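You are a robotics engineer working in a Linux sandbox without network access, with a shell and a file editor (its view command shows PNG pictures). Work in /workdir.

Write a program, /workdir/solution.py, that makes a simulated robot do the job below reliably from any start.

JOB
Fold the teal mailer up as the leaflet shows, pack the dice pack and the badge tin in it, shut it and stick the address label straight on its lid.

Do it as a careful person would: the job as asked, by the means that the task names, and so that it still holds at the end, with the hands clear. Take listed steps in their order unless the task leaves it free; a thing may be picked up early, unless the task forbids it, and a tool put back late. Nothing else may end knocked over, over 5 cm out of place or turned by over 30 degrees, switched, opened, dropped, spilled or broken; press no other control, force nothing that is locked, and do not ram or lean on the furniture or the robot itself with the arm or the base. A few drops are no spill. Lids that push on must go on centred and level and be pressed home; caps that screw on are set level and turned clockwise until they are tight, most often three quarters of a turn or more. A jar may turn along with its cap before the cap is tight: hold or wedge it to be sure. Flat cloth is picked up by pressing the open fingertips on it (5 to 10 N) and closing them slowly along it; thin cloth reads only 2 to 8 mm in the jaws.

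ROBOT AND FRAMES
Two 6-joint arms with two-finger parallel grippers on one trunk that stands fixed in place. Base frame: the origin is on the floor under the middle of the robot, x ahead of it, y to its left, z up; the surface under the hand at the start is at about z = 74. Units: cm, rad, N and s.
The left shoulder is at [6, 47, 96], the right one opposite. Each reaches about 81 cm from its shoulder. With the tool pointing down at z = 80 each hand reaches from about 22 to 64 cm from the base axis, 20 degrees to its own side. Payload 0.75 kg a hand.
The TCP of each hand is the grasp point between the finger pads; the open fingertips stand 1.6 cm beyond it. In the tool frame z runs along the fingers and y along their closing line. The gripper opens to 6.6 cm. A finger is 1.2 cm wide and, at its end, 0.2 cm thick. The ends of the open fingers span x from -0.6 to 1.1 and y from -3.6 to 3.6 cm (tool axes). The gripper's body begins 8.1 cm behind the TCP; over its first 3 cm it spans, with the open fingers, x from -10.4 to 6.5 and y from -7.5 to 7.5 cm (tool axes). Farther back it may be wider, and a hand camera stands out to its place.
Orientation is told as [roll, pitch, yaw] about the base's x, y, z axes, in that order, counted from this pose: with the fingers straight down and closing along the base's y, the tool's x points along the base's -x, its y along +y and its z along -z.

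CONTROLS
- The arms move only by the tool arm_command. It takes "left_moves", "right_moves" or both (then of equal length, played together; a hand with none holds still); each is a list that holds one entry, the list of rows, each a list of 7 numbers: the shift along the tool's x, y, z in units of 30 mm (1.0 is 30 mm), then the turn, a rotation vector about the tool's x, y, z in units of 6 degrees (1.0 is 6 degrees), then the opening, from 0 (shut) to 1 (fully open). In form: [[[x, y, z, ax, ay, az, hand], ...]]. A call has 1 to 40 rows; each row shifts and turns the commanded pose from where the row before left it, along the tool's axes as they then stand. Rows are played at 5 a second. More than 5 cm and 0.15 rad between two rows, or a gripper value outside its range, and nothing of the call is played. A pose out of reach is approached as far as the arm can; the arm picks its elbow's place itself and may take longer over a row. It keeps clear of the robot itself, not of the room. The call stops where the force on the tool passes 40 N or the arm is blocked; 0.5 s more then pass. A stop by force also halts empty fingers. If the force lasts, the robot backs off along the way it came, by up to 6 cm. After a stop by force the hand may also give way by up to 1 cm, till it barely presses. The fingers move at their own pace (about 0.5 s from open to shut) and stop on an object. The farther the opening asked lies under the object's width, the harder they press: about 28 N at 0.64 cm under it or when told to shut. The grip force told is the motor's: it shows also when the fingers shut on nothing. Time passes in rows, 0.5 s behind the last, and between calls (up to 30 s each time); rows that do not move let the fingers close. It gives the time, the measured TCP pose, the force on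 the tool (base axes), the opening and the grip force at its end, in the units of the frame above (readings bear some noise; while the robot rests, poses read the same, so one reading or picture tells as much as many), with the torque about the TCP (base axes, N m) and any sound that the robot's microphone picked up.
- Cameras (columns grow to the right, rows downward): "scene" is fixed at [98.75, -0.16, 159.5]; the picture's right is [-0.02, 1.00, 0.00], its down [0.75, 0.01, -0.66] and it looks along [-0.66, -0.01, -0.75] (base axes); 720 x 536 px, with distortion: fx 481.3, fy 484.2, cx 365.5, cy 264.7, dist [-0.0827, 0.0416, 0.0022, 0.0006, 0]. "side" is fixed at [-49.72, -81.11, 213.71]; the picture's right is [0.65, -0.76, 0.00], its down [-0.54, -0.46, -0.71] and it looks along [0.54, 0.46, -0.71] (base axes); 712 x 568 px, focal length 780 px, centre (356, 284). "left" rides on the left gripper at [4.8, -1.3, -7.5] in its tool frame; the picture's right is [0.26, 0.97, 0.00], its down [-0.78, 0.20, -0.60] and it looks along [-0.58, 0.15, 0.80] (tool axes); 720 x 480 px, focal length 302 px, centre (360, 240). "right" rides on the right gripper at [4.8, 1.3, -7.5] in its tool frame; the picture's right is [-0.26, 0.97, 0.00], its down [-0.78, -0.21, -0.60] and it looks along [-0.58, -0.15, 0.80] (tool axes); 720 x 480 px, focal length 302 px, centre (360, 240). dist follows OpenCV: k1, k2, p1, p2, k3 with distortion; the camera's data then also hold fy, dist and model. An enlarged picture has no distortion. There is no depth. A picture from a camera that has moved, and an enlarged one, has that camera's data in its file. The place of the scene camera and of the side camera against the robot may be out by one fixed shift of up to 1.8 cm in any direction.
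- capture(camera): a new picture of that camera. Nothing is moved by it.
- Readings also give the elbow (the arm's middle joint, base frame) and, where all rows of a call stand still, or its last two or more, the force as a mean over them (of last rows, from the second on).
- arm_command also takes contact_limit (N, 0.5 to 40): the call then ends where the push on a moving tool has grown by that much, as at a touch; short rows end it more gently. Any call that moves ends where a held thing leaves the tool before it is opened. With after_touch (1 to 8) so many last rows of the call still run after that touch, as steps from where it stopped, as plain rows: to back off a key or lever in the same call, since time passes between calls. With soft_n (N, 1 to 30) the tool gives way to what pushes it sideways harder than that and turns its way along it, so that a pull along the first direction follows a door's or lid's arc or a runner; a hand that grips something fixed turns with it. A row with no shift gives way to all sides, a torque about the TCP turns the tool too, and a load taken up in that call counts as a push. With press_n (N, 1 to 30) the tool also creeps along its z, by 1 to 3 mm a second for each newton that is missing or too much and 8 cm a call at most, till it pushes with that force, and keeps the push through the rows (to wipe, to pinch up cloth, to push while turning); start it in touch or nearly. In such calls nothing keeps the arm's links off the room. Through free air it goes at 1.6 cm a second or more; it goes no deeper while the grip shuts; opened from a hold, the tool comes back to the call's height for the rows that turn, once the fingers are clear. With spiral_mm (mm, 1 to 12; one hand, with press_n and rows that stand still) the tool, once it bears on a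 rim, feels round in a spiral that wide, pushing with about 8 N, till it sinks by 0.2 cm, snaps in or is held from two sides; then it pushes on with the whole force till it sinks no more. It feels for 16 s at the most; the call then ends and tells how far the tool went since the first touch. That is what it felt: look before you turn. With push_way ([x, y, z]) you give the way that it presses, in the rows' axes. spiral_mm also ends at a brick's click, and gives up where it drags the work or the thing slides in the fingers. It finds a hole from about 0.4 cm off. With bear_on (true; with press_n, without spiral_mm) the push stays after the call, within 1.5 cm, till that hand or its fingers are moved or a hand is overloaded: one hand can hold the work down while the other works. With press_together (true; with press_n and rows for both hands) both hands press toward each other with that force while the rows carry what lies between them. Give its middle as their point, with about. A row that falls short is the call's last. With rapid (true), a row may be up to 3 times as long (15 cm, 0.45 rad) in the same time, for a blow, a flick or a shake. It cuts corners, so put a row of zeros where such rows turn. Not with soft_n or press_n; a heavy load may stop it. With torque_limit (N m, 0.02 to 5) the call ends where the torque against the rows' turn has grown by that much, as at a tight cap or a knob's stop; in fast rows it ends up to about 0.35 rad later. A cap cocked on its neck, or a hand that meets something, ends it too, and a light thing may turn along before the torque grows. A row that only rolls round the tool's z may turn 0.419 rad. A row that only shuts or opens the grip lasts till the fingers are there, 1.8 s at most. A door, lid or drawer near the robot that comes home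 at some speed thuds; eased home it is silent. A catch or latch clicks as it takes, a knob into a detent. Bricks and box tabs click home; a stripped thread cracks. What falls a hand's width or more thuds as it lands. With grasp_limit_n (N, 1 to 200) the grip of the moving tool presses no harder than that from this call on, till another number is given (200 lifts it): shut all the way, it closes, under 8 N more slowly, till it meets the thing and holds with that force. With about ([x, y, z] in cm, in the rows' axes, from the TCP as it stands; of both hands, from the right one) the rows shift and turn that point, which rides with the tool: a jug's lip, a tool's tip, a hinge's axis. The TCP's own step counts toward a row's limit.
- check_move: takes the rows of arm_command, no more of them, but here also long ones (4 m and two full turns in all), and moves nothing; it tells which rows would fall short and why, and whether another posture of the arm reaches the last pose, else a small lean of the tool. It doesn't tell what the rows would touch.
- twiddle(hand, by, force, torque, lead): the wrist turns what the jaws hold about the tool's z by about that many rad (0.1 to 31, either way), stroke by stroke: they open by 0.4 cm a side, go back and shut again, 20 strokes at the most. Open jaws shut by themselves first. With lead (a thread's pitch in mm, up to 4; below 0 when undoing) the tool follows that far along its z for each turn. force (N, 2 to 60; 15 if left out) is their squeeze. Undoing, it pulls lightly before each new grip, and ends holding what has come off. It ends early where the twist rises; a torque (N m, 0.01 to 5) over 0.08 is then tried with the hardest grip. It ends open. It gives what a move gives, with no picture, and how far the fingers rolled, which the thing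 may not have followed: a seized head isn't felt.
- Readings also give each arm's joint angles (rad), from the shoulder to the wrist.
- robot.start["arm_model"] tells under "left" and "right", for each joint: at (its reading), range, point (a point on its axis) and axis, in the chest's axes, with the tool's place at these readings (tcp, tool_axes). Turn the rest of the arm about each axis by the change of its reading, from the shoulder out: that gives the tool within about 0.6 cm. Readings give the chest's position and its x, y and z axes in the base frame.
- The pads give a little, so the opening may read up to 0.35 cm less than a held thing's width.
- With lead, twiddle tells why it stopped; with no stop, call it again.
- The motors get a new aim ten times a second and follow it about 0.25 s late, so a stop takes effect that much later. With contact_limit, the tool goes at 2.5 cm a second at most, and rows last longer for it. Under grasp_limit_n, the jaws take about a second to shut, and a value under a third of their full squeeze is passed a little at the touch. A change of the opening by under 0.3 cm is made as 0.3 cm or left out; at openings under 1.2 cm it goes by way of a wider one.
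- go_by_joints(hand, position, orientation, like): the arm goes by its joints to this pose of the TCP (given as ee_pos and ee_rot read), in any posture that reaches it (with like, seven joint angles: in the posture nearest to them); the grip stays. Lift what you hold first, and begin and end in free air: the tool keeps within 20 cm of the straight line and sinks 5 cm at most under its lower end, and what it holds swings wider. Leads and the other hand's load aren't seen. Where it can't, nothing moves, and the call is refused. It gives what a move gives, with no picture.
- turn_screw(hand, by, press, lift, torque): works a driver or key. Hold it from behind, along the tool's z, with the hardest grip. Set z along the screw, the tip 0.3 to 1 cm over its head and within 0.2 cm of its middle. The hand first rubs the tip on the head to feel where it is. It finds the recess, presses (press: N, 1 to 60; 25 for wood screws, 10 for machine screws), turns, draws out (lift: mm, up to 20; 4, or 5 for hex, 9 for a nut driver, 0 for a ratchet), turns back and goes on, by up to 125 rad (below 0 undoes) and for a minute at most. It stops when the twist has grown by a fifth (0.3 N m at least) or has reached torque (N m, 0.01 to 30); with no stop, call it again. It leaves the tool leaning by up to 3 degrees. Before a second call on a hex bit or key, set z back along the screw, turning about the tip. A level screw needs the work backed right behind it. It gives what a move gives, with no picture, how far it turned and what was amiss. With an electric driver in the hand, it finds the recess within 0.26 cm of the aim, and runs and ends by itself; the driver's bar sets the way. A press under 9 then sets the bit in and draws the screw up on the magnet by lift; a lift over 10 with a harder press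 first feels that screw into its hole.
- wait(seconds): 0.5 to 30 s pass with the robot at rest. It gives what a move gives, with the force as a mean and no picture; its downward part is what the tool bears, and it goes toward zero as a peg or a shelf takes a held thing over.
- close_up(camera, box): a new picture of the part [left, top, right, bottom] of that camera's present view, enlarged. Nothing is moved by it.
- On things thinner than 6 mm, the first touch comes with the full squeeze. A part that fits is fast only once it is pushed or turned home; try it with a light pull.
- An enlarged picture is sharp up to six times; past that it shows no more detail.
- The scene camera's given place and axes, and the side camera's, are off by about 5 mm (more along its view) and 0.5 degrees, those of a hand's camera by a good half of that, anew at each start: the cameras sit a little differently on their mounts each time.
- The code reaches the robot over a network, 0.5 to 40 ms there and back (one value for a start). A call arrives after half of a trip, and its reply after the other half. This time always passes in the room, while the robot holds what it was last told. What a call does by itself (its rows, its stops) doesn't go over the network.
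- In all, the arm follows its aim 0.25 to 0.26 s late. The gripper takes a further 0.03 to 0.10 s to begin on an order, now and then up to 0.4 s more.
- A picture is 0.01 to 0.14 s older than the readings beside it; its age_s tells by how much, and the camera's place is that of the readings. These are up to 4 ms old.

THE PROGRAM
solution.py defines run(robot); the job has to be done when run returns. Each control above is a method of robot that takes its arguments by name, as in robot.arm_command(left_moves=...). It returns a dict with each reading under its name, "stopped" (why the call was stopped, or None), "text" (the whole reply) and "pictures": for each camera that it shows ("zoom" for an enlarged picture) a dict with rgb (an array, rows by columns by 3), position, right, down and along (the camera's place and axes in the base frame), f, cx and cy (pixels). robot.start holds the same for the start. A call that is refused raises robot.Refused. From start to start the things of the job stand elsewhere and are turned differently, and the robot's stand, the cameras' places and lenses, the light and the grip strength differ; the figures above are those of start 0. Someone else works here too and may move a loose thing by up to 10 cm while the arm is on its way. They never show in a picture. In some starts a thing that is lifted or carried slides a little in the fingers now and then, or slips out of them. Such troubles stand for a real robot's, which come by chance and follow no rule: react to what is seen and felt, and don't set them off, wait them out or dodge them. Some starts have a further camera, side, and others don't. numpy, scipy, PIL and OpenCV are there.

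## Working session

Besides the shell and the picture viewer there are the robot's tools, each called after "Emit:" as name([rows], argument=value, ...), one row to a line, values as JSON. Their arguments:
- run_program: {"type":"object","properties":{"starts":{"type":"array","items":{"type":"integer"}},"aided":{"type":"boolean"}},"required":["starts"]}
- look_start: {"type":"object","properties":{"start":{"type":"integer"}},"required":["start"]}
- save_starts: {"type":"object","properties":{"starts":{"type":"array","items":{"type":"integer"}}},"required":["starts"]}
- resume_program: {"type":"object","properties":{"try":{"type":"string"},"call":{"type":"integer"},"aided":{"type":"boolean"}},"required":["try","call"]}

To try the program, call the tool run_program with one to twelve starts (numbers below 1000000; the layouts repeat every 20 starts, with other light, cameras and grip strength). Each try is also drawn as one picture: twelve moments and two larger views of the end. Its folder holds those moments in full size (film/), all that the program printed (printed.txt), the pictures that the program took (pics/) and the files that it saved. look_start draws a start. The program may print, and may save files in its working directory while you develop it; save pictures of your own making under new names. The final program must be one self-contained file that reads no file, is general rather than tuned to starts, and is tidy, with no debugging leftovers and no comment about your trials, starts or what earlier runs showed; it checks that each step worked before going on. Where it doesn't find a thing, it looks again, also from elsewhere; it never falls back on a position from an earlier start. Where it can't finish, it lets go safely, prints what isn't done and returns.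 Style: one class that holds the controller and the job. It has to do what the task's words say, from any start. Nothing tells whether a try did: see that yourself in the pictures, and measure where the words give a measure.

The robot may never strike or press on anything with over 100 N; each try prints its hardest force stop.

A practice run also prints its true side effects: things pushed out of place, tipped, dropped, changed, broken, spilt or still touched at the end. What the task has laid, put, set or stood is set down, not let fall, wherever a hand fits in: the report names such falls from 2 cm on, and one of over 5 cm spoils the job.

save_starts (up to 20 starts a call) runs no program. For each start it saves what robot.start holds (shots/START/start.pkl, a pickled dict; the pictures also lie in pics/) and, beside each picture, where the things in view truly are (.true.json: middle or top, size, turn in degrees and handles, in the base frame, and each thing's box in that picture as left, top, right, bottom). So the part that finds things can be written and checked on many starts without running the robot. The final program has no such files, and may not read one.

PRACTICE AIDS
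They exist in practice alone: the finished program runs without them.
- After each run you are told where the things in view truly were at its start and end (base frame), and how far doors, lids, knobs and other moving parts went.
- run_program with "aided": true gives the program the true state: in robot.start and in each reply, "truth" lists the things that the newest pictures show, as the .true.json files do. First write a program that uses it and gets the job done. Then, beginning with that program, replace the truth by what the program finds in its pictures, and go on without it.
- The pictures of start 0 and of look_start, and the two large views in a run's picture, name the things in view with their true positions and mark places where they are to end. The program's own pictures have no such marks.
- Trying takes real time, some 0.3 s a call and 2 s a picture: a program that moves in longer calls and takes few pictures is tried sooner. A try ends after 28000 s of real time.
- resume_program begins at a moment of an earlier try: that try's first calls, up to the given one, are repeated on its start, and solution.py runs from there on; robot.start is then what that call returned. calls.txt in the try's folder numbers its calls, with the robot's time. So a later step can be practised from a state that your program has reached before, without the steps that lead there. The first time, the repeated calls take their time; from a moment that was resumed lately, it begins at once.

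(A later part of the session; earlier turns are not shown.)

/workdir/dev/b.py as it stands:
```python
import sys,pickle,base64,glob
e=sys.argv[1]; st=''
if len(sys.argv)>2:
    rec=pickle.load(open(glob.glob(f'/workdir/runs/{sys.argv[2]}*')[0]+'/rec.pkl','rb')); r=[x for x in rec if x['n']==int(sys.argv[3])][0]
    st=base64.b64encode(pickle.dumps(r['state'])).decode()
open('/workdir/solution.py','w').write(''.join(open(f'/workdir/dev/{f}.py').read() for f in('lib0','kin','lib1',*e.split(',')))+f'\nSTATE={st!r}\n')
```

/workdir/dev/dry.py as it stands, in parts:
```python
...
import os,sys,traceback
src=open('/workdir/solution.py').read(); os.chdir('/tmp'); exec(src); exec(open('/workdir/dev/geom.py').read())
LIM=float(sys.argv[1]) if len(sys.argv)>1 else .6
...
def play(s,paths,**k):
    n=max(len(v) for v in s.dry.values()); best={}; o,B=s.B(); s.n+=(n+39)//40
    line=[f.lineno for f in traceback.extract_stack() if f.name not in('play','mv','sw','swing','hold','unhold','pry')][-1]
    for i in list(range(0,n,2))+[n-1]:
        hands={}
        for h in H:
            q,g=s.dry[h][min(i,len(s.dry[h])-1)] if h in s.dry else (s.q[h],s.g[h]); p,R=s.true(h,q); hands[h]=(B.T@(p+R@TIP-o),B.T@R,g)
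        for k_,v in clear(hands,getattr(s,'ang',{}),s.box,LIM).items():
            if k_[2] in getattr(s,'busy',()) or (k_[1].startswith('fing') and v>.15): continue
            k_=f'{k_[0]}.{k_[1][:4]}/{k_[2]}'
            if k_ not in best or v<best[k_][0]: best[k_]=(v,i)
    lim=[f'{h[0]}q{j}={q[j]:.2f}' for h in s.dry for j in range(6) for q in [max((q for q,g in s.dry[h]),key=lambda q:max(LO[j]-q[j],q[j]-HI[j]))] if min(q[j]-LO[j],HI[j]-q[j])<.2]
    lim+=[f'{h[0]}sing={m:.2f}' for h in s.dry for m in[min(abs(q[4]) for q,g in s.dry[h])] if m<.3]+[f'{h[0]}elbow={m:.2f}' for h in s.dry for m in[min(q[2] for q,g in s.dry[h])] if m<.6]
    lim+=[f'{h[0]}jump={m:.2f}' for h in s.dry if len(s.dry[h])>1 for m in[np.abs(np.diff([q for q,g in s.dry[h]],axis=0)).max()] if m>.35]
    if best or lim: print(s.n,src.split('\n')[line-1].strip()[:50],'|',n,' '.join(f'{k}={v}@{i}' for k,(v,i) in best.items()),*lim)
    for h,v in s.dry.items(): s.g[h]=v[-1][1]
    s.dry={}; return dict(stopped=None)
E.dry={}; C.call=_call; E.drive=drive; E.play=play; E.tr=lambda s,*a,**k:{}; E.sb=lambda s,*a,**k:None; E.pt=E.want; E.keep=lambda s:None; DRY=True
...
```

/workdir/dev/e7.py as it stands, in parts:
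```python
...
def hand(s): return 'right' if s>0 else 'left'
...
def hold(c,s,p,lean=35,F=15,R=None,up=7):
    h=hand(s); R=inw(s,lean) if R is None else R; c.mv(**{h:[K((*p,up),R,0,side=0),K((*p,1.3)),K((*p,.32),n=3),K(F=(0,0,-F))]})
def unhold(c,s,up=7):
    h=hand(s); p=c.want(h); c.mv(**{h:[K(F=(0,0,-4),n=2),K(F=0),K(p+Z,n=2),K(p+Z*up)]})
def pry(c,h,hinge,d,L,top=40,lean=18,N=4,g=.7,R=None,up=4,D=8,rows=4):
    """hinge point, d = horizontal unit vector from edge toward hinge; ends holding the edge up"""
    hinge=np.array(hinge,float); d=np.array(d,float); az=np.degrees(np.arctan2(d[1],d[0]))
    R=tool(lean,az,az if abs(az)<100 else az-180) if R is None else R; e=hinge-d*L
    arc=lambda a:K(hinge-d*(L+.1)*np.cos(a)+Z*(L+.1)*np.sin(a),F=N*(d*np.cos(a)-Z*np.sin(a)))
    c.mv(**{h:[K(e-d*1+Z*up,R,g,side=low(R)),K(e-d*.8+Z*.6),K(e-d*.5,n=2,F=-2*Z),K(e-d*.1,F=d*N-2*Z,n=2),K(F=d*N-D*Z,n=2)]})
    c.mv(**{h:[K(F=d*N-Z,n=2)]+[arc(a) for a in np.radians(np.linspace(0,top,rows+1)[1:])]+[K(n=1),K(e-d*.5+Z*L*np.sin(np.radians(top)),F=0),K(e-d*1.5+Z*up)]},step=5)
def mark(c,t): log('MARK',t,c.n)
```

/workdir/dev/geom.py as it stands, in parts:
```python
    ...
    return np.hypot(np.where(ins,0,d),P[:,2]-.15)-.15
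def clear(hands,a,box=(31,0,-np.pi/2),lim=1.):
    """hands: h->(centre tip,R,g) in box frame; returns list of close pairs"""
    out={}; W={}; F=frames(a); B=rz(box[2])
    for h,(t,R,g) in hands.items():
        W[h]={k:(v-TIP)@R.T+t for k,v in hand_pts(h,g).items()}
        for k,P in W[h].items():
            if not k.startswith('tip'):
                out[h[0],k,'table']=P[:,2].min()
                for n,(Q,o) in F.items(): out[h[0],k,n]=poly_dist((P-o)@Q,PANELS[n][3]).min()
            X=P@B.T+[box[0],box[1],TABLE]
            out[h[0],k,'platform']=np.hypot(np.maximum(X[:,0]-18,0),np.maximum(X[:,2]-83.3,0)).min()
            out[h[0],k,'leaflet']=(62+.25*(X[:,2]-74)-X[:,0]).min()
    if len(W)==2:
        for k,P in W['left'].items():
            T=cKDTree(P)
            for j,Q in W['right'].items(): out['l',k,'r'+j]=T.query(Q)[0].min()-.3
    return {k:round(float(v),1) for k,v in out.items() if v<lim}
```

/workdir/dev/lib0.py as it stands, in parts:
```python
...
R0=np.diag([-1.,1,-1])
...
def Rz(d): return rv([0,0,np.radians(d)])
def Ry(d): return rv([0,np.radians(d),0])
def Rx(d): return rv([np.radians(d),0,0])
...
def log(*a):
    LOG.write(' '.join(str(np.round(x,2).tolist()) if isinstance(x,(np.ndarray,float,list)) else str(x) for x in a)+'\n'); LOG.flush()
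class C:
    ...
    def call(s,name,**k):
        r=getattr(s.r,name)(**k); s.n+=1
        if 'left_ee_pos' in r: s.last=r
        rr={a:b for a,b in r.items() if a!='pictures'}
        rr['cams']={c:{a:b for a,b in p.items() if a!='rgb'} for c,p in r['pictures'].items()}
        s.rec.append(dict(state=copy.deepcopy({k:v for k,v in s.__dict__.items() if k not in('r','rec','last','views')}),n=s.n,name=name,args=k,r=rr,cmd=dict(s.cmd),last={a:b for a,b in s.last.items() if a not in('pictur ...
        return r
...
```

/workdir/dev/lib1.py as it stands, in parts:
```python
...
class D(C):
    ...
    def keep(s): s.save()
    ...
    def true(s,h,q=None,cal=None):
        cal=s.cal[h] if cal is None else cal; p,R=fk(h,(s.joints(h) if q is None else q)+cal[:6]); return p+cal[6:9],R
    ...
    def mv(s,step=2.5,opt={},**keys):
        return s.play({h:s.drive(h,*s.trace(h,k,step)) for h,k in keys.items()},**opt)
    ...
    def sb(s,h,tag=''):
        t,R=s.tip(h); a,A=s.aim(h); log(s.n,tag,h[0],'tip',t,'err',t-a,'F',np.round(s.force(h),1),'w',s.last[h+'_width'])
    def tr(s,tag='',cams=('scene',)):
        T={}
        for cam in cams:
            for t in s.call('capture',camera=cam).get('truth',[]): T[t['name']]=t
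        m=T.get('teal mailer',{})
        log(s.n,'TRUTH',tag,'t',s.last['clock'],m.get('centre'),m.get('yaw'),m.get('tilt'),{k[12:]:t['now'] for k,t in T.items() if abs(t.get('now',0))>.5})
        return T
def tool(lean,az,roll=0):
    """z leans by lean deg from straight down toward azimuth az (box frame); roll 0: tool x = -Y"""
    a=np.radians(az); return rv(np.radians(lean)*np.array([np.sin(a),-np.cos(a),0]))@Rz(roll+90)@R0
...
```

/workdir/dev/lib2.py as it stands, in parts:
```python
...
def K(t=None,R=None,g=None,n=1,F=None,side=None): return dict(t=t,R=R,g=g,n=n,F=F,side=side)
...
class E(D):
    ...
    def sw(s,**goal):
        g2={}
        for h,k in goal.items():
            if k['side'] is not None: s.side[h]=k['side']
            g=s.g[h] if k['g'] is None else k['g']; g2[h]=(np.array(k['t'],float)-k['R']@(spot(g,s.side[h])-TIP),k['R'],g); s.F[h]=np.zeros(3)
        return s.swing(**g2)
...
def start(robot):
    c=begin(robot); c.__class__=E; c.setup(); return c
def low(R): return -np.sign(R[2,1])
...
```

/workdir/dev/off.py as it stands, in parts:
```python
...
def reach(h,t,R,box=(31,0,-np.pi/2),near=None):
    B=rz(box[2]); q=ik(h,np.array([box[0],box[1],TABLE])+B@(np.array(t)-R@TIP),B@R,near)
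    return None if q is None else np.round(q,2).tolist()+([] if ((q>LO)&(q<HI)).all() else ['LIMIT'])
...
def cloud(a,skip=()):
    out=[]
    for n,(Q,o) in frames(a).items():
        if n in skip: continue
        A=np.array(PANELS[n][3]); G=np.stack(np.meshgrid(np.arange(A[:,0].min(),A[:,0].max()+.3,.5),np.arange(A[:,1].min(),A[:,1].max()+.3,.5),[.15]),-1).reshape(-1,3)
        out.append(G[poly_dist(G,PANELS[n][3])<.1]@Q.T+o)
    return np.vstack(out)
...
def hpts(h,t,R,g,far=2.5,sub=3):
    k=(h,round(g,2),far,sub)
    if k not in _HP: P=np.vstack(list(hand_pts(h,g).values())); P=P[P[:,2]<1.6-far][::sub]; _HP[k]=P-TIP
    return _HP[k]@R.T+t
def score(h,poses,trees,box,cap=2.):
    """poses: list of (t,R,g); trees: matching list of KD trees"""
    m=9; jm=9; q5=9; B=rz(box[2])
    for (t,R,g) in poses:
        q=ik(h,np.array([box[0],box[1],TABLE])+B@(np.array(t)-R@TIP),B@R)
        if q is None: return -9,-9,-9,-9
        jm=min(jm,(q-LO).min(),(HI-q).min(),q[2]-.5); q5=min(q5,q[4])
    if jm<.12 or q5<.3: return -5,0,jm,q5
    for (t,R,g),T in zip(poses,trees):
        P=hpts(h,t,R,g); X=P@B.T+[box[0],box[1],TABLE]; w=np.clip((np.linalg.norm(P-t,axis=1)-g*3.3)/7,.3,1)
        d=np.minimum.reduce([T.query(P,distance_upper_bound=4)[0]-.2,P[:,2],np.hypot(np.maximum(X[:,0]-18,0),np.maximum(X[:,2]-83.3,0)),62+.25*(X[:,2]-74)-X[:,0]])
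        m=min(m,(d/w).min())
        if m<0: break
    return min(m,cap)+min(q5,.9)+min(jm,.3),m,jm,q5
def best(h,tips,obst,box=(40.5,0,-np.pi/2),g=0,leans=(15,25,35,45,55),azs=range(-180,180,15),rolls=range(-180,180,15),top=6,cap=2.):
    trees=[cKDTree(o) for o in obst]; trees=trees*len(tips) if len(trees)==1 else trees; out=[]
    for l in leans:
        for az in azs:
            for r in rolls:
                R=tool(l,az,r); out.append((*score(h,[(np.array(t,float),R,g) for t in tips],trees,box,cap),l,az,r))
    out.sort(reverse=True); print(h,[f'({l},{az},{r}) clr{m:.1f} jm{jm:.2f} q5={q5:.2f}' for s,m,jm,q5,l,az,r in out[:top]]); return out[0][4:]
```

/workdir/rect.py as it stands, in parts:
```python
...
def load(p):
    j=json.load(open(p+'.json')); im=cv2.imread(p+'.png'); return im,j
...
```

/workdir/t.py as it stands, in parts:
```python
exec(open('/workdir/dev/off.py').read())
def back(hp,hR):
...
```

View /workdir/runs/031_start14/film.png

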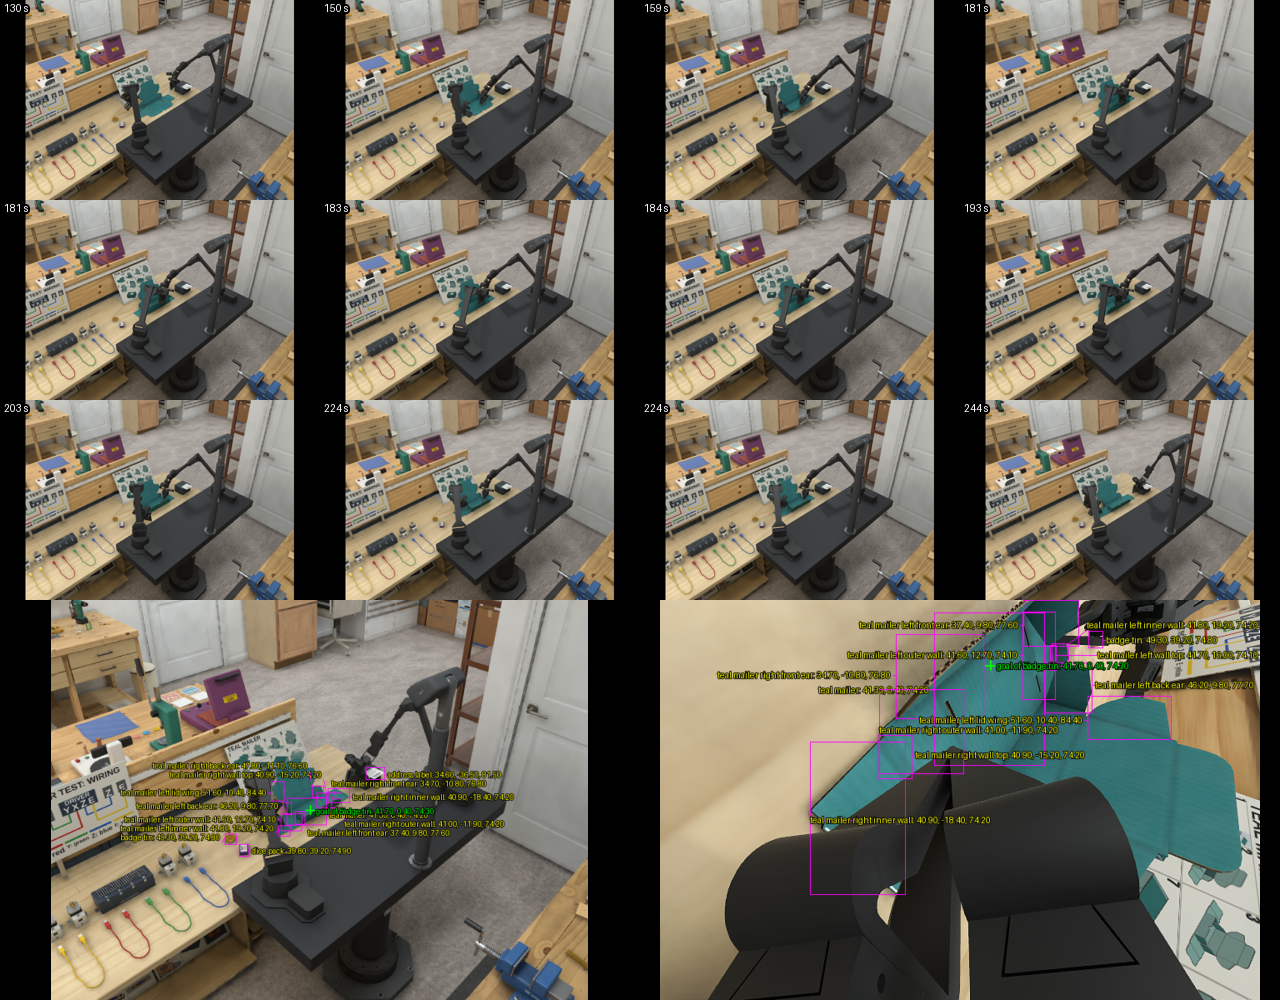

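```bash
cd /workdir; cat runs/031_start14/printed.txt | tail -20; dev/l | tail -40; ls shots/14 shots/14/pics; cat shots/14/pics/*scene*.true.json | head -c 3000
```

```text
Traceback (most recent call last):
  File "solution.py", line 393, in run
    ear(c,1,-1); c.mv(right=[K((18,3,5))]); ear(c,1,1); unhold(c,-1); c.tr('ears',('scene','left','right'),sync=True); mark(c,'ears')
    ~~~^^^^^^^^
  File "solution.py", line 382, in ear
    c.mv(**{h:[K(at(0,2,7)[0]+Z*2,R,0,side=0),K(at(0,1.8)[0])]+[K(at(e)[0],F=at(e)[1]*np.interp(e,[0,25],[0,.8])) for e in np.linspace(0,top,13)]}); c.sb(h,name); c.tr(name,('scene',h))
    ~~~~^^^^^^^^^^^^^^^^^^^^^^^^^^^^^^^^^^^^^^^^^^^^^^^^^^^^^^^^^^^^^^^^^^^^^^^^^^^^^^^^^^^^^^^^^^^^^^^^^^^^^^^^^^^^^^^^^^^^^^^^^^^^^^^^^^^^^^^^^^^
  File "solution.py", line 196, in mv
    return s.play({h:s.drive(h,*s.trace(h,k,step)) for h,k in keys.items()},**opt)
           ~~~~~~^^^^^^^^^^^^^^^^^^^^^^^^^^^^^^^^^^^^^^^^^^^^^^^^^^^^^^^^^^^^^^^^^
  File "solution.py", line 299, in _play
    raise Stop(r['stopped'])
<run_path>.Stop: stopped in row 3 (right hand): the force on the tool passed its limit at 40 N (the readings are from after the stop); the commanded pose is now the measured one
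/workdir/runs/031_start14
93  l tip [5.96 -4.94 5.08] err [-0.04 0.03 0.19] F [5.5 5.5 -13.4] w 0.0
94 TRUTH ploughed t 180.6 [41.1 0.4 74.2] -91.0 0 rwt=0.9 fw=98.6 rfe=1.1 bw=71.9 l=0.7 lfe=19.3 low=-0.7
95 115 l tip [6.26 -3.86 4.71] err [0.26 -0.53 0.27] F [6.4 7.0 -17.1] w 0.0
96 TRUTH 115 t 181.8 [41.1 0.4 74.4] -91.0 2 row=1.4 rwt=1.3 rfe=0.9 fw=111.7 bw=71.9 l=0.7 lfe=19.2 low=-6.1
97 135 l tip [6.77 -3.26 3.59] err [0.77 -1.33 0.13] F [9.4 9.4 -24.0] w 0.0
98 TRUTH 135 t 183.1 [41.1 0.4 74.3] -91.0 1 row=1.0 rwt=2.0 fw=124.8 bw=71.8 l=0.7 lfe=8.1 low=-4.2
99 150 l tip [6.82 -2.41 2.95] err [0.82 -1.26 0.5] F [6.5 7.2 -16.4] w 0.0
100 TRUTH 150 t 184.2 [41.1 0.4 74.3] -91.0 1 row=0.8 rwt=1.9 rfe=-3.7 fw=138.1 bw=71.8 l=0.7 lfe=0.6 low=-3.5
102 TRUTH over t 189.9 [41.2 0.3 74.1] -91.0 0 rwt=1.9 rfe=-12.0 fw=142.2 bw=71.8 l=0.7 lfe=-13.8
104 TRUTH front t 192.9 [41.2 0.3 74.1] -91.0 0 rwt=1.9 rfe=-0.7 fw=82.2 lfe=-2.4 bw=71.8 l=0.7
MARK front done 104
108 fearL l tip [-6.14 -3.51 3.43] err [0.07 -0.22 0.18] F [-1.0 -1.4 1.0] w 0.0
110 TRUTH fearL t 211.9 [41.2 0.3 74.1] -91.0 0 lfe=143.3 rwt=1.9 rfe=-0.6 fw=70.6 lwt=1.3
114 bearL l tip [-6.42 4.12 3.74] err [-0.21 0.07 0.1] F [0.2 0.1 -0.5] w 0.0
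116 TRUTH bearL t 224.3 [41.2 0.3 74.1] -91.0 0 lbe=134.2 rwt=1.9 rfe=-0.6 lfe=83.0 llw=17.8 bw=61.9 lwt=1.2
STOP stopped in row 3 (right hand): the force on the tool passed its limit at 40 N (the readings are from after the stop); the commanded pose is now the measured one
    c.mv(**{h:[K(at(0,2,7)[0]+Z*2,R,0,side=0),K(at(0,1.8)[0])]+[K(at(e)[0],F=at(e)[1]*np.interp(e,[0,25],[0,.8])) for e in np.linspace(0,top,13)]}); c.sb(h,name); c.tr(name,('scene',h))
    ~~~~^^^^^^^^^^^^^^^^^^^^^^^^^^^^^^^^^^^^^^^^^^^^^^^^^^^^^^^^^^^^^^^^^^^^^^^^^^^^^^^^^^^^^^^^^^^^^^^^^^^^^^^^^^^^^^^^^^^^^^^^^^^^^^^^^^^^^^^^^^^
  File "solution.py", line 196, in mv
    return s.play({h:s.drive(h,*s.trace(h,k,step)) for h,k in keys.items()},**opt)
           ~~~~~~^^^^^^^^^^^^^^^^^^^^^^^^^^^^^^^^^^^^^^^^^^^^^^^^^^^^^^^^^^^^^^^^^
  File "solution.py", line 299, in _play
    raise Stop(r['stopped'])
<run_path>.Stop: stopped in row 3 (right hand): the force on the tool passed its limit at 40 N (the readings are from after the stop); the commanded pose is now the measured one
shots/14:
pics
start.pkl

shots/14/pics:
000_left.json
000_left.png
000_left.true.json
000_right.json
000_right.png
000_right.true.json
000_scene.json
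000_scene.png
000_scene.true.json
000_side.json
000_side.png
000_side.true.json
{"time_s": 0.0, "things": [{"name": "teal mailer", "centre": [32.6, 1.7, 74.1], "size": [18.6, 10.8, 0.3], "yaw": -103.0, "tilt": 0, "foot_top_z": [74.0, 74.3], "box": [329, 278, 392, 313]}, {"name": "dice pack", "centre": [39.8, 39.2, 74.9], "size": [5.4, 3.7, 1.8], "yaw": -36.0, "tilt": 0, "foot_top_z": [74.0, 75.8], "box": [252, 327, 265, 343]}, {"name": "teal mailer inside", "top": [33.0, 1.7, 74.3], "size": [14.2, 8.1], "yaw": -103.0}, {"name": "badge tin", "centre": [49.3, 39.2, 74.8], "size": [4.7, 4.7, 1.7], "yaw": -11.0, "tilt": 0, "foot_top_z": [74.0, 75.7], "box": [233, 313, 248, 327]}, {"name": "address label", "centre": [34.6, -36.4, 81.5], "size": [8.0, 7.0, 0.0], "yaw": -88.0, "tilt": 0, "foot_top_z": [81.5, 81.6], "box": [419, 224, 447, 240]}, {"name": "teal mailer right back ear", "centre": [38.1, -11.1, 74.1], "handles": [[37.3, -12.8, 74.1]], "moves": "turns", "axis": [-0.98, 0.22, 0.0], "pivot": [38.8, -8.9, 74.1], "now": 0.0, "shut_open": [90.0, 0.0], "box": [366, 268, 386, 278]}, {"name": "teal mailer right outer wall", "centre": [29.9, -10.3, 74.1], "moves": "turns", "axis": [-0.98, 0.22, 0.0], "pivot": [30.5, -7.4, 74.1], "now": -0.0, "shut_open": [90.0, 0.0], "box": [376, 272, 404, 294]}, {"name": "teal mailer right wall top", "centre": [29.2, -13.5, 74.1], "moves": "turns", "axis": [-0.98, 0.22, 0.0], "pivot": [29.3, -13.1, 74.1], "now": 0.0, "shut_open": [90.0, 0.0], "box": [391, 273, 406, 286]}, {"name": "teal mailer right inner wall", "centre": [28.5, -16.6, 74.1], "handles": [[28.0, -18.7, 74.1]], "moves": "turns", "axis": [-0.98, 0.22, 0.0], "pivot": [29.1, -13.8, 74.1], "now": 0.0, "shut_open": [90.0, 0.0], "box": [392, 268, 418, 285]}, {"name": "teal mailer back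 wall", "centre": [40.7, -0.1, 74.1], "moves": "turns", "axis": [-0.22, -0.98, 0.0], "pivot": [37.8, 0.6, 74.1], "now": -0.0, "shut_open": [90.0, 0.0], "box": [322, 270, 375, 295]}, {"name": "teal mailer right front ear", "centre": [22.1, -7.6, 74.1], "handles": [[22.1, -9.4, 74.1]], "moves": "turns", "axis": [-0.98, 0.22, 0.0], "pivot": [22.4, -5.2, 74.1], "now": -0.0, "shut_open": [90.0, 0.0]}, {"name": "teal mailer right lid wing", "centre": [46.5, -12.0, 74.1], "handles": [[47.1, -14.2, 74.1]], "moves": "turns", "axis": [-0.98, 0.22, 0.0], "pivot": [46.8, -9.8, 74.1], "now": 0.0, "shut_open": [90.0, 0.0], "box": [351, 255, 369, 271]}, {"name": "teal mailer left inner wall", "centre": [36.6, 20.1, 74.1], "handles": [[37.1, 22.2, 74.1]], "moves": "turns", "axis": [0.98, -0.22, 0.0], "pivot": [36.0, 17.3, 74.1], "now": 0.0, "shut_open": [90.0, 0.0], "box": [311, 302, 327, 324]}, {"name": "teal mailer left wall top", "centre": [35.9, 17.0, 74.1], "moves": "turns", "axis": [0.98, -0.22, 0.0], "pivot": [35.9, 16.6, 74.1], "now": 0.0, "shut_open": [90.0, 0.0], "box": [312, 301, 329, 320]}, {"name": "teal mailer lid", "centre": [48.7, -1.8, 74.1], "moves": "turns", "axis": [-0.22, -0.98, 0.0], "pivot": [43.6, -0.7, 74.1], "now": -0.0, "shut_open": [90.0, 0.0], 
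```

```bash
cd /workdir; cat > /tmp/f.py <<'E'
import cv2,json,numpy as np,glob
a=[]
for s in (14,0,3,7):
  for cam in ('scene','side'):
    try: T=json.load(open(f'shots/{s}/pics/000_{cam}.true.json'))['things']
    except: continue
    t=[x for x in T if x['name']=='address label']
    if not t: continue
    b=t[0]['box']; cx,cy=(b[0]+b[2])//2,(b[1]+b[3])//2
    im=cv2.imread(f'shots/{s}/pics/000_{cam}.png'); im=cv2.copyMakeBorder(im,80,80,80,80,0)[cy+80-50:cy+80+50,cx+80-60:cx+80+60]
    a.append(cv2.resize(im,None,fx=3.3,fy=3.3,interpolation=cv2.INTER_CUBIC))
while len(a)%3:a.append(a[0]*0)
cv2.imwrite('v/a.png',np.vstack([np.hstack(a[i:i+3]) for i in range(0,len(a),3)]))
for s in range(20):
  T={x['name']:x for f in glob.glob(f'shots/{s}/pics/*.true.json') for x in json.load(open(f))['things']}
  print(s,[ (n[:5],T[n]['centre'][:2],T[n]['yaw']) for n in('teal mailer','address label','dice pack','badge tin') if n in T],len(glob.glob(f'shots/{s}/pics/*.png')))
E
python3 /tmp/f.py
```

```text
0 [('teal ', [31.5, -7.6], -61.0), ('addre', [46.2, -41.4], -125.0), ('dice ', [35.1, 44.7], 44.0), ('badge', [57.7, 34.7], 121.0)] 4
1 [('teal ', [33.0, -3.9], -124.0), ('addre', [40.5, -47.0], -75.0), ('dice ', [53.3, 37.1], 18.0), ('badge', [53.7, 27.9], 176.0)] 4
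2 [('teal ', [25.8, 1.8], -92.0), ('addre', [46.3, -43.8], -101.0), ('dice ', [52.6, 45.3], 52.0), ('badge', [37.6, 32.7], 99.0)] 4
3 [('teal ', [28.5, 1.1], -72.0), ('addre', [38.6, -39.0], -59.0), ('dice ', [57.3, 46.5], -69.0), ('badge', [42.8, 43.5], -7.0)] 4
4 [('teal ', [28.6, -1.1], -97.0), ('addre', [55.6, -47.4], -110.0), ('dice ', [24.8, 27.8], 49.0), ('badge', [40.3, 39.6], -103.0)] 4
5 [('teal ', [29.9, 8.6], -57.0), ('addre', [57.3, -33.1], -76.0), ('dice ', [63.8, 30.3], 175.0), ('badge', [62.4, 37.4], 10.0)] 4
6 [('teal ', [32.2, -1.2], -113.0), ('addre', [37.5, -49.5], -79.0), ('dice ', [42.4, 33.5], 9.0), ('badge', [57.3, 32.7], -35.0)] 4
7 [('teal ', [31.4, 11.4], -105.0), ('addre', [55.1, -38.6], -109.0), ('dice ', [63.4, 46.9], 8.0), ('badge', [38.7, 37.7], -76.0)] 4
8 [('teal ', [32.4, -6.8], -72.0), ('addre', [53.5, -45.6], -117.0), ('dice ', [41.3, 38.0], 121.0), ('badge', [61.4, 34.7], 97.0)] 4
9 [('teal ', [26.7, 5.5], -69.0), ('addre', [58.4, -42.9], -69.0), ('dice ', [58.9, 33.6], 150.0), ('badge', [47.9, 32.9], -176.0)] 4
10 [('teal ', [29.0, -1.2], -55.0), ('addre', [34.9, -33.3], -106.0), ('dice ', [65.1, 36.8], -30.0), ('badge', [55.4, 40.8], 92.0)] 4
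11 [('teal ', [33.8, -10.4], -67.0), ('addre', [33.0, -58.3], -80.0), ('dice ', [42.5, 27.6], -16.0), ('badge', [57.0, 22.4], 125.0)] 4
12 [('teal ', [25.9, -0.2], -101.0), ('addre', [53.5, -39.3], -98.0), ('dice ', [37.2, 44.0], 9.0), ('badge', [55.6, 44.3], 43.0)] 4
13 [('teal ', [29.9, 2.8], -116.0), ('addre', [43.0, -32.9], -124.0), ('dice ', [37.8, 39.6], 93.0), ('badge', [64.3, 34.7], 91.0)] 4
14 [('teal ', [32.6, 1.7], -103.0), ('addre', [34.6, -36.4], -88.0), ('dice ', [39.8, 39.2], -36.0), ('badge', [49.3, 39.2], -11.0)] 4
15 [('teal ', [31.8, -5.1], -112.0), ('addre', [41.0, -41.6], -119.0), ('dice ', [36.4, 32.5], 113.0), ('badge', [55.5, 29.0], 66.0)] 4
16 [('teal ', [33.4, 6.7], -95.0), ('addre', [37.2, -42.1], -81.0), ('dice ', [35.7, 42.9], -21.0), ('badge', [61.4, 44.1], -141.0)] 4
17 [('teal ', [27.7, -2.0], -76.0), ('addre', [45.2, -48.6], -107.0), ('dice ', [38.9, 36.6], 100.0), ('badge', [62.2, 31.9], 169.0)] 4
18 [('teal ', [31.9, -10.8], -100.0), ('addre', [44.9, -55.4], -116.0), ('dice ', [51.4, 22.6], 133.0), ('badge', [57.1, 33.7], -117.0)] 4
19 [('teal ', [26.3, 1.6], -94.0), ('addre', [34.3, -36.1], -107.0), ('dice ', [56.9, 47.5], 98.0), ('badge', [32.8, 37.9], -72.0)] 4
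```

View /workdir/v/a.png

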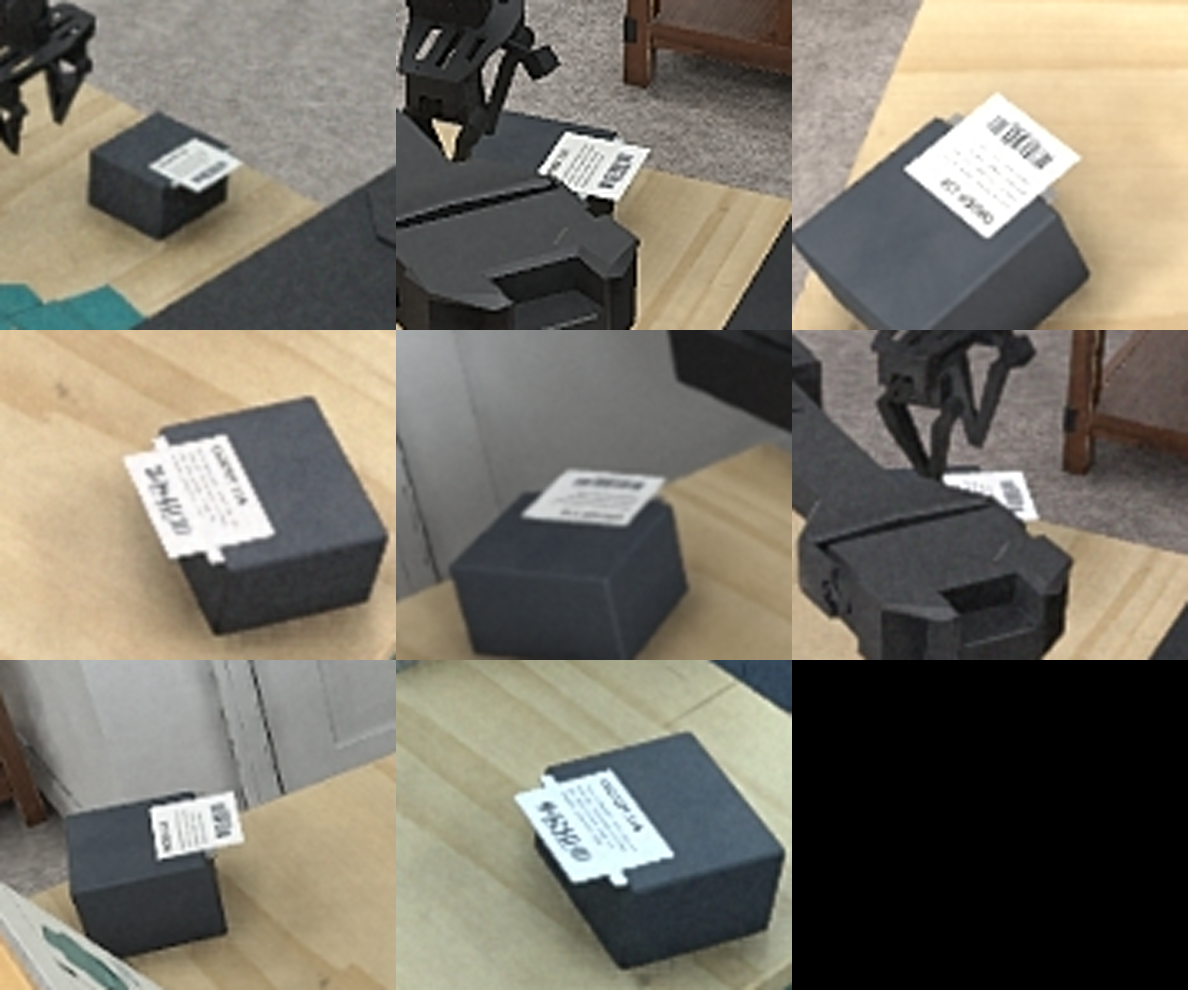

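```bash
cd /workdir; python3 - <<'E'
import re
s=open('dev/geom.py').read()
s=s.replace("""            out[h[0],k,'leaflet']""","""            out[h[0],k,'feeder']=feeder(X).min()
            out[h[0],k,'leaflet']""")
s=s.replace("def clear(","def feeder(X): return np.hypot(np.maximum(X[:,1]+27,0),np.maximum(X[:,2]-81.6,0))\ndef clear(")
open('dev/geom.py','w').write(s)
s=open('dev/off.py').read()
s=s.replace("P[:,2],np.hypot(np.maximum(X[:,0]-18","P[:,2],feeder(X),np.hypot(np.maximum(X[:,0]-18")
open('dev/off.py','w').write(s)
E
cat >> dev/e7.py <<'E'
def ori(s,a,b=0,roll=0):
    """tip points inward by a, toward the lid by b; roll as for the left hand"""
    return Ry(s*a)@Rx(b)@Rz(90-s*roll)@R0
E
cat > /tmp/a.py <<'E'
exec(open('/workdir/dev/off.py').read())
print(np.round(ori(-1,30,0)[:,2],2),np.round(ori(-1,0,20)[:,2],2),np.round(ori(1,30,0,20)-tool(30,180,-20),2))
box=(41,0,-np.pi/2)
for t,a,b in(((-22,0,0),18,0),((-20,0,1),35,0),((-11,-1,4),30,0),((-5,-1,7),20,0),((-9,-1,2),0,15),((-9,-1,2),0,0),((-9,-1,2),-10,20)):
    print(t,a,b,reach('left',t,ori(-1,a,b,180),box),reach('left',t,ori(-1,a,b,0),box))
for R in(ori(1,30,15,90),ori(1,30,0,90),ori(1,20,10,90),ori(1,40,-10,90),ori(1,0,20,90),ori(1,30,0,-90)):
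    print(reach('right',(2,-2,.3),R,box),np.round(R[:,0],2))
a={'front':80,'back':80,'fearL':90,'bearL':90,'fearR':90,'bearR':90,'wingL':18,'outerR':90,'topR':90,'innerR':90}
ob=[cloud(a,('base',))]+[hpts('left',np.array(t),ori(-1,aa,b,180),g,0,2) for t,aa,b,g in(((-8,-1,8),20,0,1),((-9,-1,2),0,15,.3),((-8.5,-1,4),10,10,1))]
for p in((2,-2,.3),(4,-2,.3),(3,0,.3)): best('right',[p],[np.vstack(ob)],box,leans=(10,20,30,40))
E
python3 /tmp/a.py
```

```text
[ 0.5   0.   -0.87] [ 0.    0.34 -0.94] [[ 0.  0.  0.]
 [ 0.  0. -0.]
 [ 0.  0.  0.]]
(-22, 0, 0) 18 0 [0.49, 0.56, 1.93, 0.53, 0.57, -3.09, 'LIMIT'] [0.48, 0.57, 1.91, 0.52, 0.58, 0.05]
(-20, 0, 1) 35 0 [0.4, 0.58, 1.99, 1.12, 0.63, 2.59] [0.39, 0.59, 1.97, 1.1, 0.64, -0.54]
(-11, -1, 4) 30 0 [0.64, 0.56, 1.8, 0.8, 0.59, -3.13, 'LIMIT'] [0.63, 0.58, 1.78, 0.78, 0.61, 0.02]
(-5, -1, 7) 20 0 [0.8, 0.63, 1.48, 0.34, 0.81, -2.55] [0.79, 0.64, 1.45, 0.34, 0.82, 0.59]
(-9, -1, 2) 0 15 [0.93, 0.69, 1.55, -0.3, 0.77, -2.0] [0.92, 0.69, 1.53, -0.3, 0.78, 1.12]
(-9, -1, 2) 0 0 [0.85, 0.77, 1.35, -0.0, 1.02, -2.3] [0.84, 0.78, 1.32, -0.0, 1.03, 0.84]
(-9, -1, 2) -10 20 [1.01, 0.76, 1.45, -0.48, 0.95, -1.88] [1.0, 0.76, 1.43, -0.48, 0.96, 1.25]
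[0.9, 0.71, 1.71, 0.6, 0.18, 1.98] [-0.87  0.    0.5 ]
[0.8, 0.78, 1.54, 0.73, 0.55, 1.79] [-0.87  0.    0.5 ]
[0.91, 0.75, 1.54, 0.15, 0.48, 2.39] [-0.94  0.    0.34]
[0.7, 0.85, 1.49, 1.04, 0.76, 1.44] [-0.77  0.    0.64]
[1.05, 0.85, 1.31, -0.41, 0.85, 2.87] [-1.  0.  0.]
[0.81, 0.78, 1.52, 0.71, 0.56, -1.32] [ 0.87 -0.   -0.5 ]
right ['(10,-180,-105) clr1.3 jm0.36 q5=0.90', '(10,-180,-120) clr1.1 jm0.14 q5=0.90', '(20,-180,-90) clr1.0 jm0.42 q5=0.70', '(10,-165,-105) clr0.8 jm0.33 q5=0.96', '(10,165,-105) clr0.8 jm0.36 q5=0.86', '(20,-150,165) clr0.7 jm0.32 q5=0.97']
right ['(10,-120,165) clr1.2 jm0.28 q5=1.15', '(10,-135,165) clr1.0 jm0.32 q5=1.07', '(10,-135,150) clr0.8 jm0.32 q5=1.08', '(10,-105,165) clr0.8 jm0.25 q5=1.23', '(10,-165,-90) clr0.7 jm0.38 q5=0.92', '(10,150,-90) clr0.8 jm0.43 q5=0.79']
right ['(10,105,-105) clr1.2 jm0.21 q5=0.92', '(10,165,165) clr1.1 jm0.35 q5=0.88', '(10,120,-105) clr1.0 jm0.25 q5=0.87', '(10,-180,165) clr0.9 jm0.33 q5=0.93', '(10,90,-105) clr0.9 jm0.18 q5=0.98', '(20,135,-90) clr1.1 jm0.45 q5=0.55']
```

```bash
cd /workdir; cat > dev/e13.py <<'E'
def wall_up(c,s):
    h=hand(s); n='LR'[s>0]; c.busy=['outer'+n,'top'+n,'inner'+n]; P=lambda x,z,y=-1:(s*x,y,z); V=lambda x,z:np.array([-s*x,0,z])
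    pry(c,h,(s*15.92,0,0),(-s,0,0),5.65,top=45,N=4,R=ori(s,18),rows=5); c.tr('pried',('scene',h),sync=True)
    c.mv(**{h:[K(P(24,4),ori(s,35),0,side=0),K(P(23,.6)),K(P(21,.5),n=2),K(P(20.3,1.6),F=V(.3,.5))]}); c.tr('under')
    for x,z,a,b,F in((18.5,3.8,35,0,(.5,.7)),(15.5,5.5,32,3,(.8,.7)),(12.5,6,28,6,(1,.5)),(10,5.2,25,10,(1.3,.3)),(8.5,5,22,12,(1.5,0))):
        c.mv(**{h:[K(P(x,z),ori(s,a,b),F=V(*F),n=3)]}); c.sb(h); c.tr((x,z))
    c.call('wait',seconds=4); c.tr('held',('scene',h))
    c.mv(**{h:[K(P(12,5.5),F=0,n=3),K(P(16,6.5),n=2),K(P(15,10))]}); c.tr('free',('scene',h),sync=True); mark(c,'outer up')
def curl(c,s):
    h=hand(s); P=lambda x,z,y=-1:(s*x,y,z); V=lambda x,z:np.array([-s*x,0,z])
    R=ori(s,20,10); c.mv(**{h:[K(P(14,10),R,1.,side=-low(R))]})
    for x,z,a,b,g,F in((11,9.8,20,10,1,(.5,0)),(8,9,20,10,1,(.8,-.3)),(6,7.5,20,12,1,(.5,-.8)),(5.2,5.8,18,15,1,(0,-1)),(5.6,4.2,14,18,.9,(-.5,-1)),(6.5,3,8,22,.65,(-1,-.7)),(7.6,2.6,3,22,.4,(-1,-.3))):
        c.mv(**{h:[K(P(x,z),ori(s,a,b),g,F=V(*F),n=3)]}); c.sb(h); c.tr((x,z))
    mark(c,'straddled')
    c.mv(**{h:[K(P(9,2.6),ori(s,0,22),.25,F=0,side=0,n=3)]}); c.tr('near',('scene',h))
    r=c.mv(**{h:[K(g=0,n=4),K(n=3)]}); c.sb(h); log(r['text'][-300:]); c.tr('squeezed',('scene',h))
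    c.mv(**{h:[K(g=.5,n=3),K(P(9,8,-3))]}); c.tr('released',('scene',h))
def run(robot):
    c=start(robot)
    try:
        c.ang={'front':71,'back':62,'wingL':18,'fearL':83,'bearL':78}
        unhold(c,1,4); hold(c,1,(2,-2),F=15,up=4,R=ori(1,22,5,90))
        c.sw(left=K((-23,0,7),ori(-1,18),.7,side=0))
        wall_up(c,-1); curl(c,-1)
    finally: c.keep()
E
python3 dev/b.py lib2,model,e7,e13 031 118 && python3 dev/dry.py
```

```text
Traceback (most recent call last):
  File "/workdir/dev/dry.py", line 30, in <module>
    run(Fake())
    ~~~^^^^^^^^
  File "<string>", line 386, in run
  File "<string>", line 351, in hold
  File "<string>", line 196, in mv
  File "<string>", line 267, in trace
  File "<string>", line 178, in solve
ValueError: joint limit right [ 5.87237011 -0.99354204  4.12387097] [ 0.73  0.72  1.41  0.51  0.9  -3.04]
```

```bash
cd /workdir; sed -i 's/unhold(c,1,4); hold(c,1,(2,-2)/unhold(c,1,4); c.mv(right=[K((16,-4,9))]); c.sw(right=K((12,-3,8),ori(1,22,5,90))); hold(c,1,(2,-2)/' dev/e13.py; python3 dev/b.py lib2,model,e7,e13 031 118 && python3 dev/dry.py
```

```text
132 c.mv(**{h:[K(P(x,z),ori(s,a,b),F=V(*F),n=3)]}); c. | 3 l.fing/fearL=0.1@2
144 r=c.mv(**{h:[K(g=0,n=4),K(n=3)]}); c.sb(h); log(r[ | 7 l.fing/fearL=-0.1@2Traceback (most recent call last):
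  File "/workdir/dev/dry.py", line 30, in <module>
    run(Fake())
    ~~~^^^^^^^^
  File "<string>", line 388, in run
  File "<string>", line 380, in curl
KeyError: 'text'
```

```bash
cd /workdir; sed -i "s/return dict(stopped=None)$/return dict(stopped=None,text='')/" dev/dry.py; python3 dev/dry.py
```

```text
132 c.mv(**{h:[K(P(x,z),ori(s,a,b),F=V(*F),n=3)]}); c. | 3 l.fing/fearL=0.1@2
144 r=c.mv(**{h:[K(g=0,n=4),K(n=3)]}); c.sb(h); log(r[ | 7 l.fing/fearL=-0.1@2
145 c.mv(**{h:[K(g=.5,n=3),K(P(9,8,-3))]}); c.tr('rele | 6 l.fing/fearL=-0.1@0
```

Emit:
resume_program(try="031_start14", call=118, aided=true)

```text
start 14: the program ran to its end; ended at 297 s after 52 calls; force stops 0; side effects: mailer is still touched; picture: runs/032_start14/film.png
truly, at the start (base frame, cm): teal mailer middle [32.6, 1.7, 74.1], turned -103.0 degrees; dice pack middle [39.8, 39.2, 74.9], turned -36.0 degrees; teal mailer inside top [33.0, 1.7, 74.3], turned -103.0 degrees; badge tin middle [49.3, 39.2, 74.8], turned -11.0 degrees; address label middle [34.6, -36.4, 81.5], turned -88.0 degrees; teal mailer right back ear middle [38.1, -11.1, 74.1], turned to 0.0 degrees (shut 90.0, open 0.0); teal mailer right outer wall middle [29.9, -10.3, 74.1], turned to -0.0 degrees (shut 90.0, open 0.0); teal mailer right wall top middle [29.2, -13.5, 74.1], turned to 0.0 degrees (shut 90.0, open 0.0); teal mailer right inner wall middle [28.5, -16.6, 74.1], turned to 0.0 degrees (shut 90.0, open 0.0); teal mailer back wall middle [40.7, -0.1, 74.1], turned to -0.0 degrees (shut 90.0, open 0.0); teal mailer right front ear middle [22.1, -7.6, 74.1], turned to -0.0 degrees (shut 90.0, open 0.0); teal mailer right lid wing middle [46.5, -12.0, 74.1], turned to 0.0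 degrees (shut 90.0, open 0.0); teal mailer left inner wall middle [36.6, 20.1, 74.1], turned to 0.0 degrees (shut 90.0, open 0.0); teal mailer left wall top middle [35.9, 17.0, 74.1], turned to 0.0 degrees (shut 90.0, open 0.0); teal mailer lid middle [48.7, -1.8, 74.1], turned to -0.0 degrees (shut 90.0, open 0.0); teal mailer front wall middle [24.4, 3.5, 74.1], turned to 0.0 degrees (shut 90.0, open 0.0)
truly, at the end (base frame, cm): teal mailer middle [41.6, 0.2, 74.1], turned -93.0 degrees; dice pack middle [39.8, 39.2, 74.9], turned -36.0 degrees; teal mailer inside top [42.0, 0.2, 74.3], turned -93.0 degrees; badge tin middle [49.3, 39.2, 74.8], turned -11.0 degrees; address label middle [34.6, -36.4, 81.5], turned -88.0 degrees; teal mailer front wall middle [35.2, 0.5, 76.9], turned to 70.8 degrees (shut 90.0, open 0.0); teal mailer left front ear middle [37.9, 9.7, 77.6], turned to 83.0 degrees (shut 90.0, open 0.0); teal mailer right front ear middle [34.7, -10.8, 76.8], turned to -0.6 degrees (shut 90.0, open 0.0); teal mailer right outer wall middle [41.0, -12.1, 74.2], turned to 0.3 degrees (shut 90.0, open 0.0); teal mailer back wall middle [48.3, -0.1, 76.8], turned to 62.0 degrees (shut 90.0, open 0.0); teal mailer left back ear middle [46.7, 9.5, 77.7], turned to 77.5 degrees (shut 90.0, open 0.0); teal mailer left outer wall middle [42.1, 12.5, 74.3], turned to 2.7 degrees (shut 90.0, open 0.0); teal mailer left inner wall middle [42.3, 17.4, 77.1], turned to 54.0 degrees (shut 90.0, open 0.0); teal mailer left wall top middle [42.3, 15.8, 74.5], turned to 5.6 degrees (shut 90.0, open 0.0); teal mailer right back ear middle [47.8, -11.4, 76.6], turned to -0.1 degrees (shut 90.0, open 0.0); teal mailer left lid wing middle [52.0, 10.0, 84.4], turned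 to 17.7 degrees (shut 90.0, open 0.0)
truly, parts that move: teal mailer right back ear turns from 90 (shut) to 0 (open) degrees: 0 at the start, -0.1 to 0 on the way, -0.1 at the end; teal mailer right outer wall turns from 90 (shut) to 0 (open) degrees: -0 at the start, -0.1 to 1.4 on the way, 0.3 at the end; teal mailer right wall top turns from 90 (shut) to 0 (open) degrees: 0 at the start, -0.2 to 2 on the way, 1.2 at the end; teal mailer right inner wall turns from 90 (shut) to 0 (open) degrees: 0 at the start, 0 to 0.1 on the way, 0.1 at the end; teal mailer back wall turns from 90 (shut) to 0 (open) degrees: -0 at the start, -0 to 72 on the way, 62 at the end; teal mailer right front ear turns from 90 (shut) to 0 (open) degrees: -0 at the start, -12 to 1.1 on the way, -0.6 at the end; teal mailer right lid wing turns from 90 (shut) to 0 (open) degrees: 0 at the start, 0 to 0.3 on the way, 0.3 at the end; teal mailer left inner wall turns from 90 (shut) to 0 (open) degrees: 0 at the start, 0 to 91.1 on the way, 54 at the end
```

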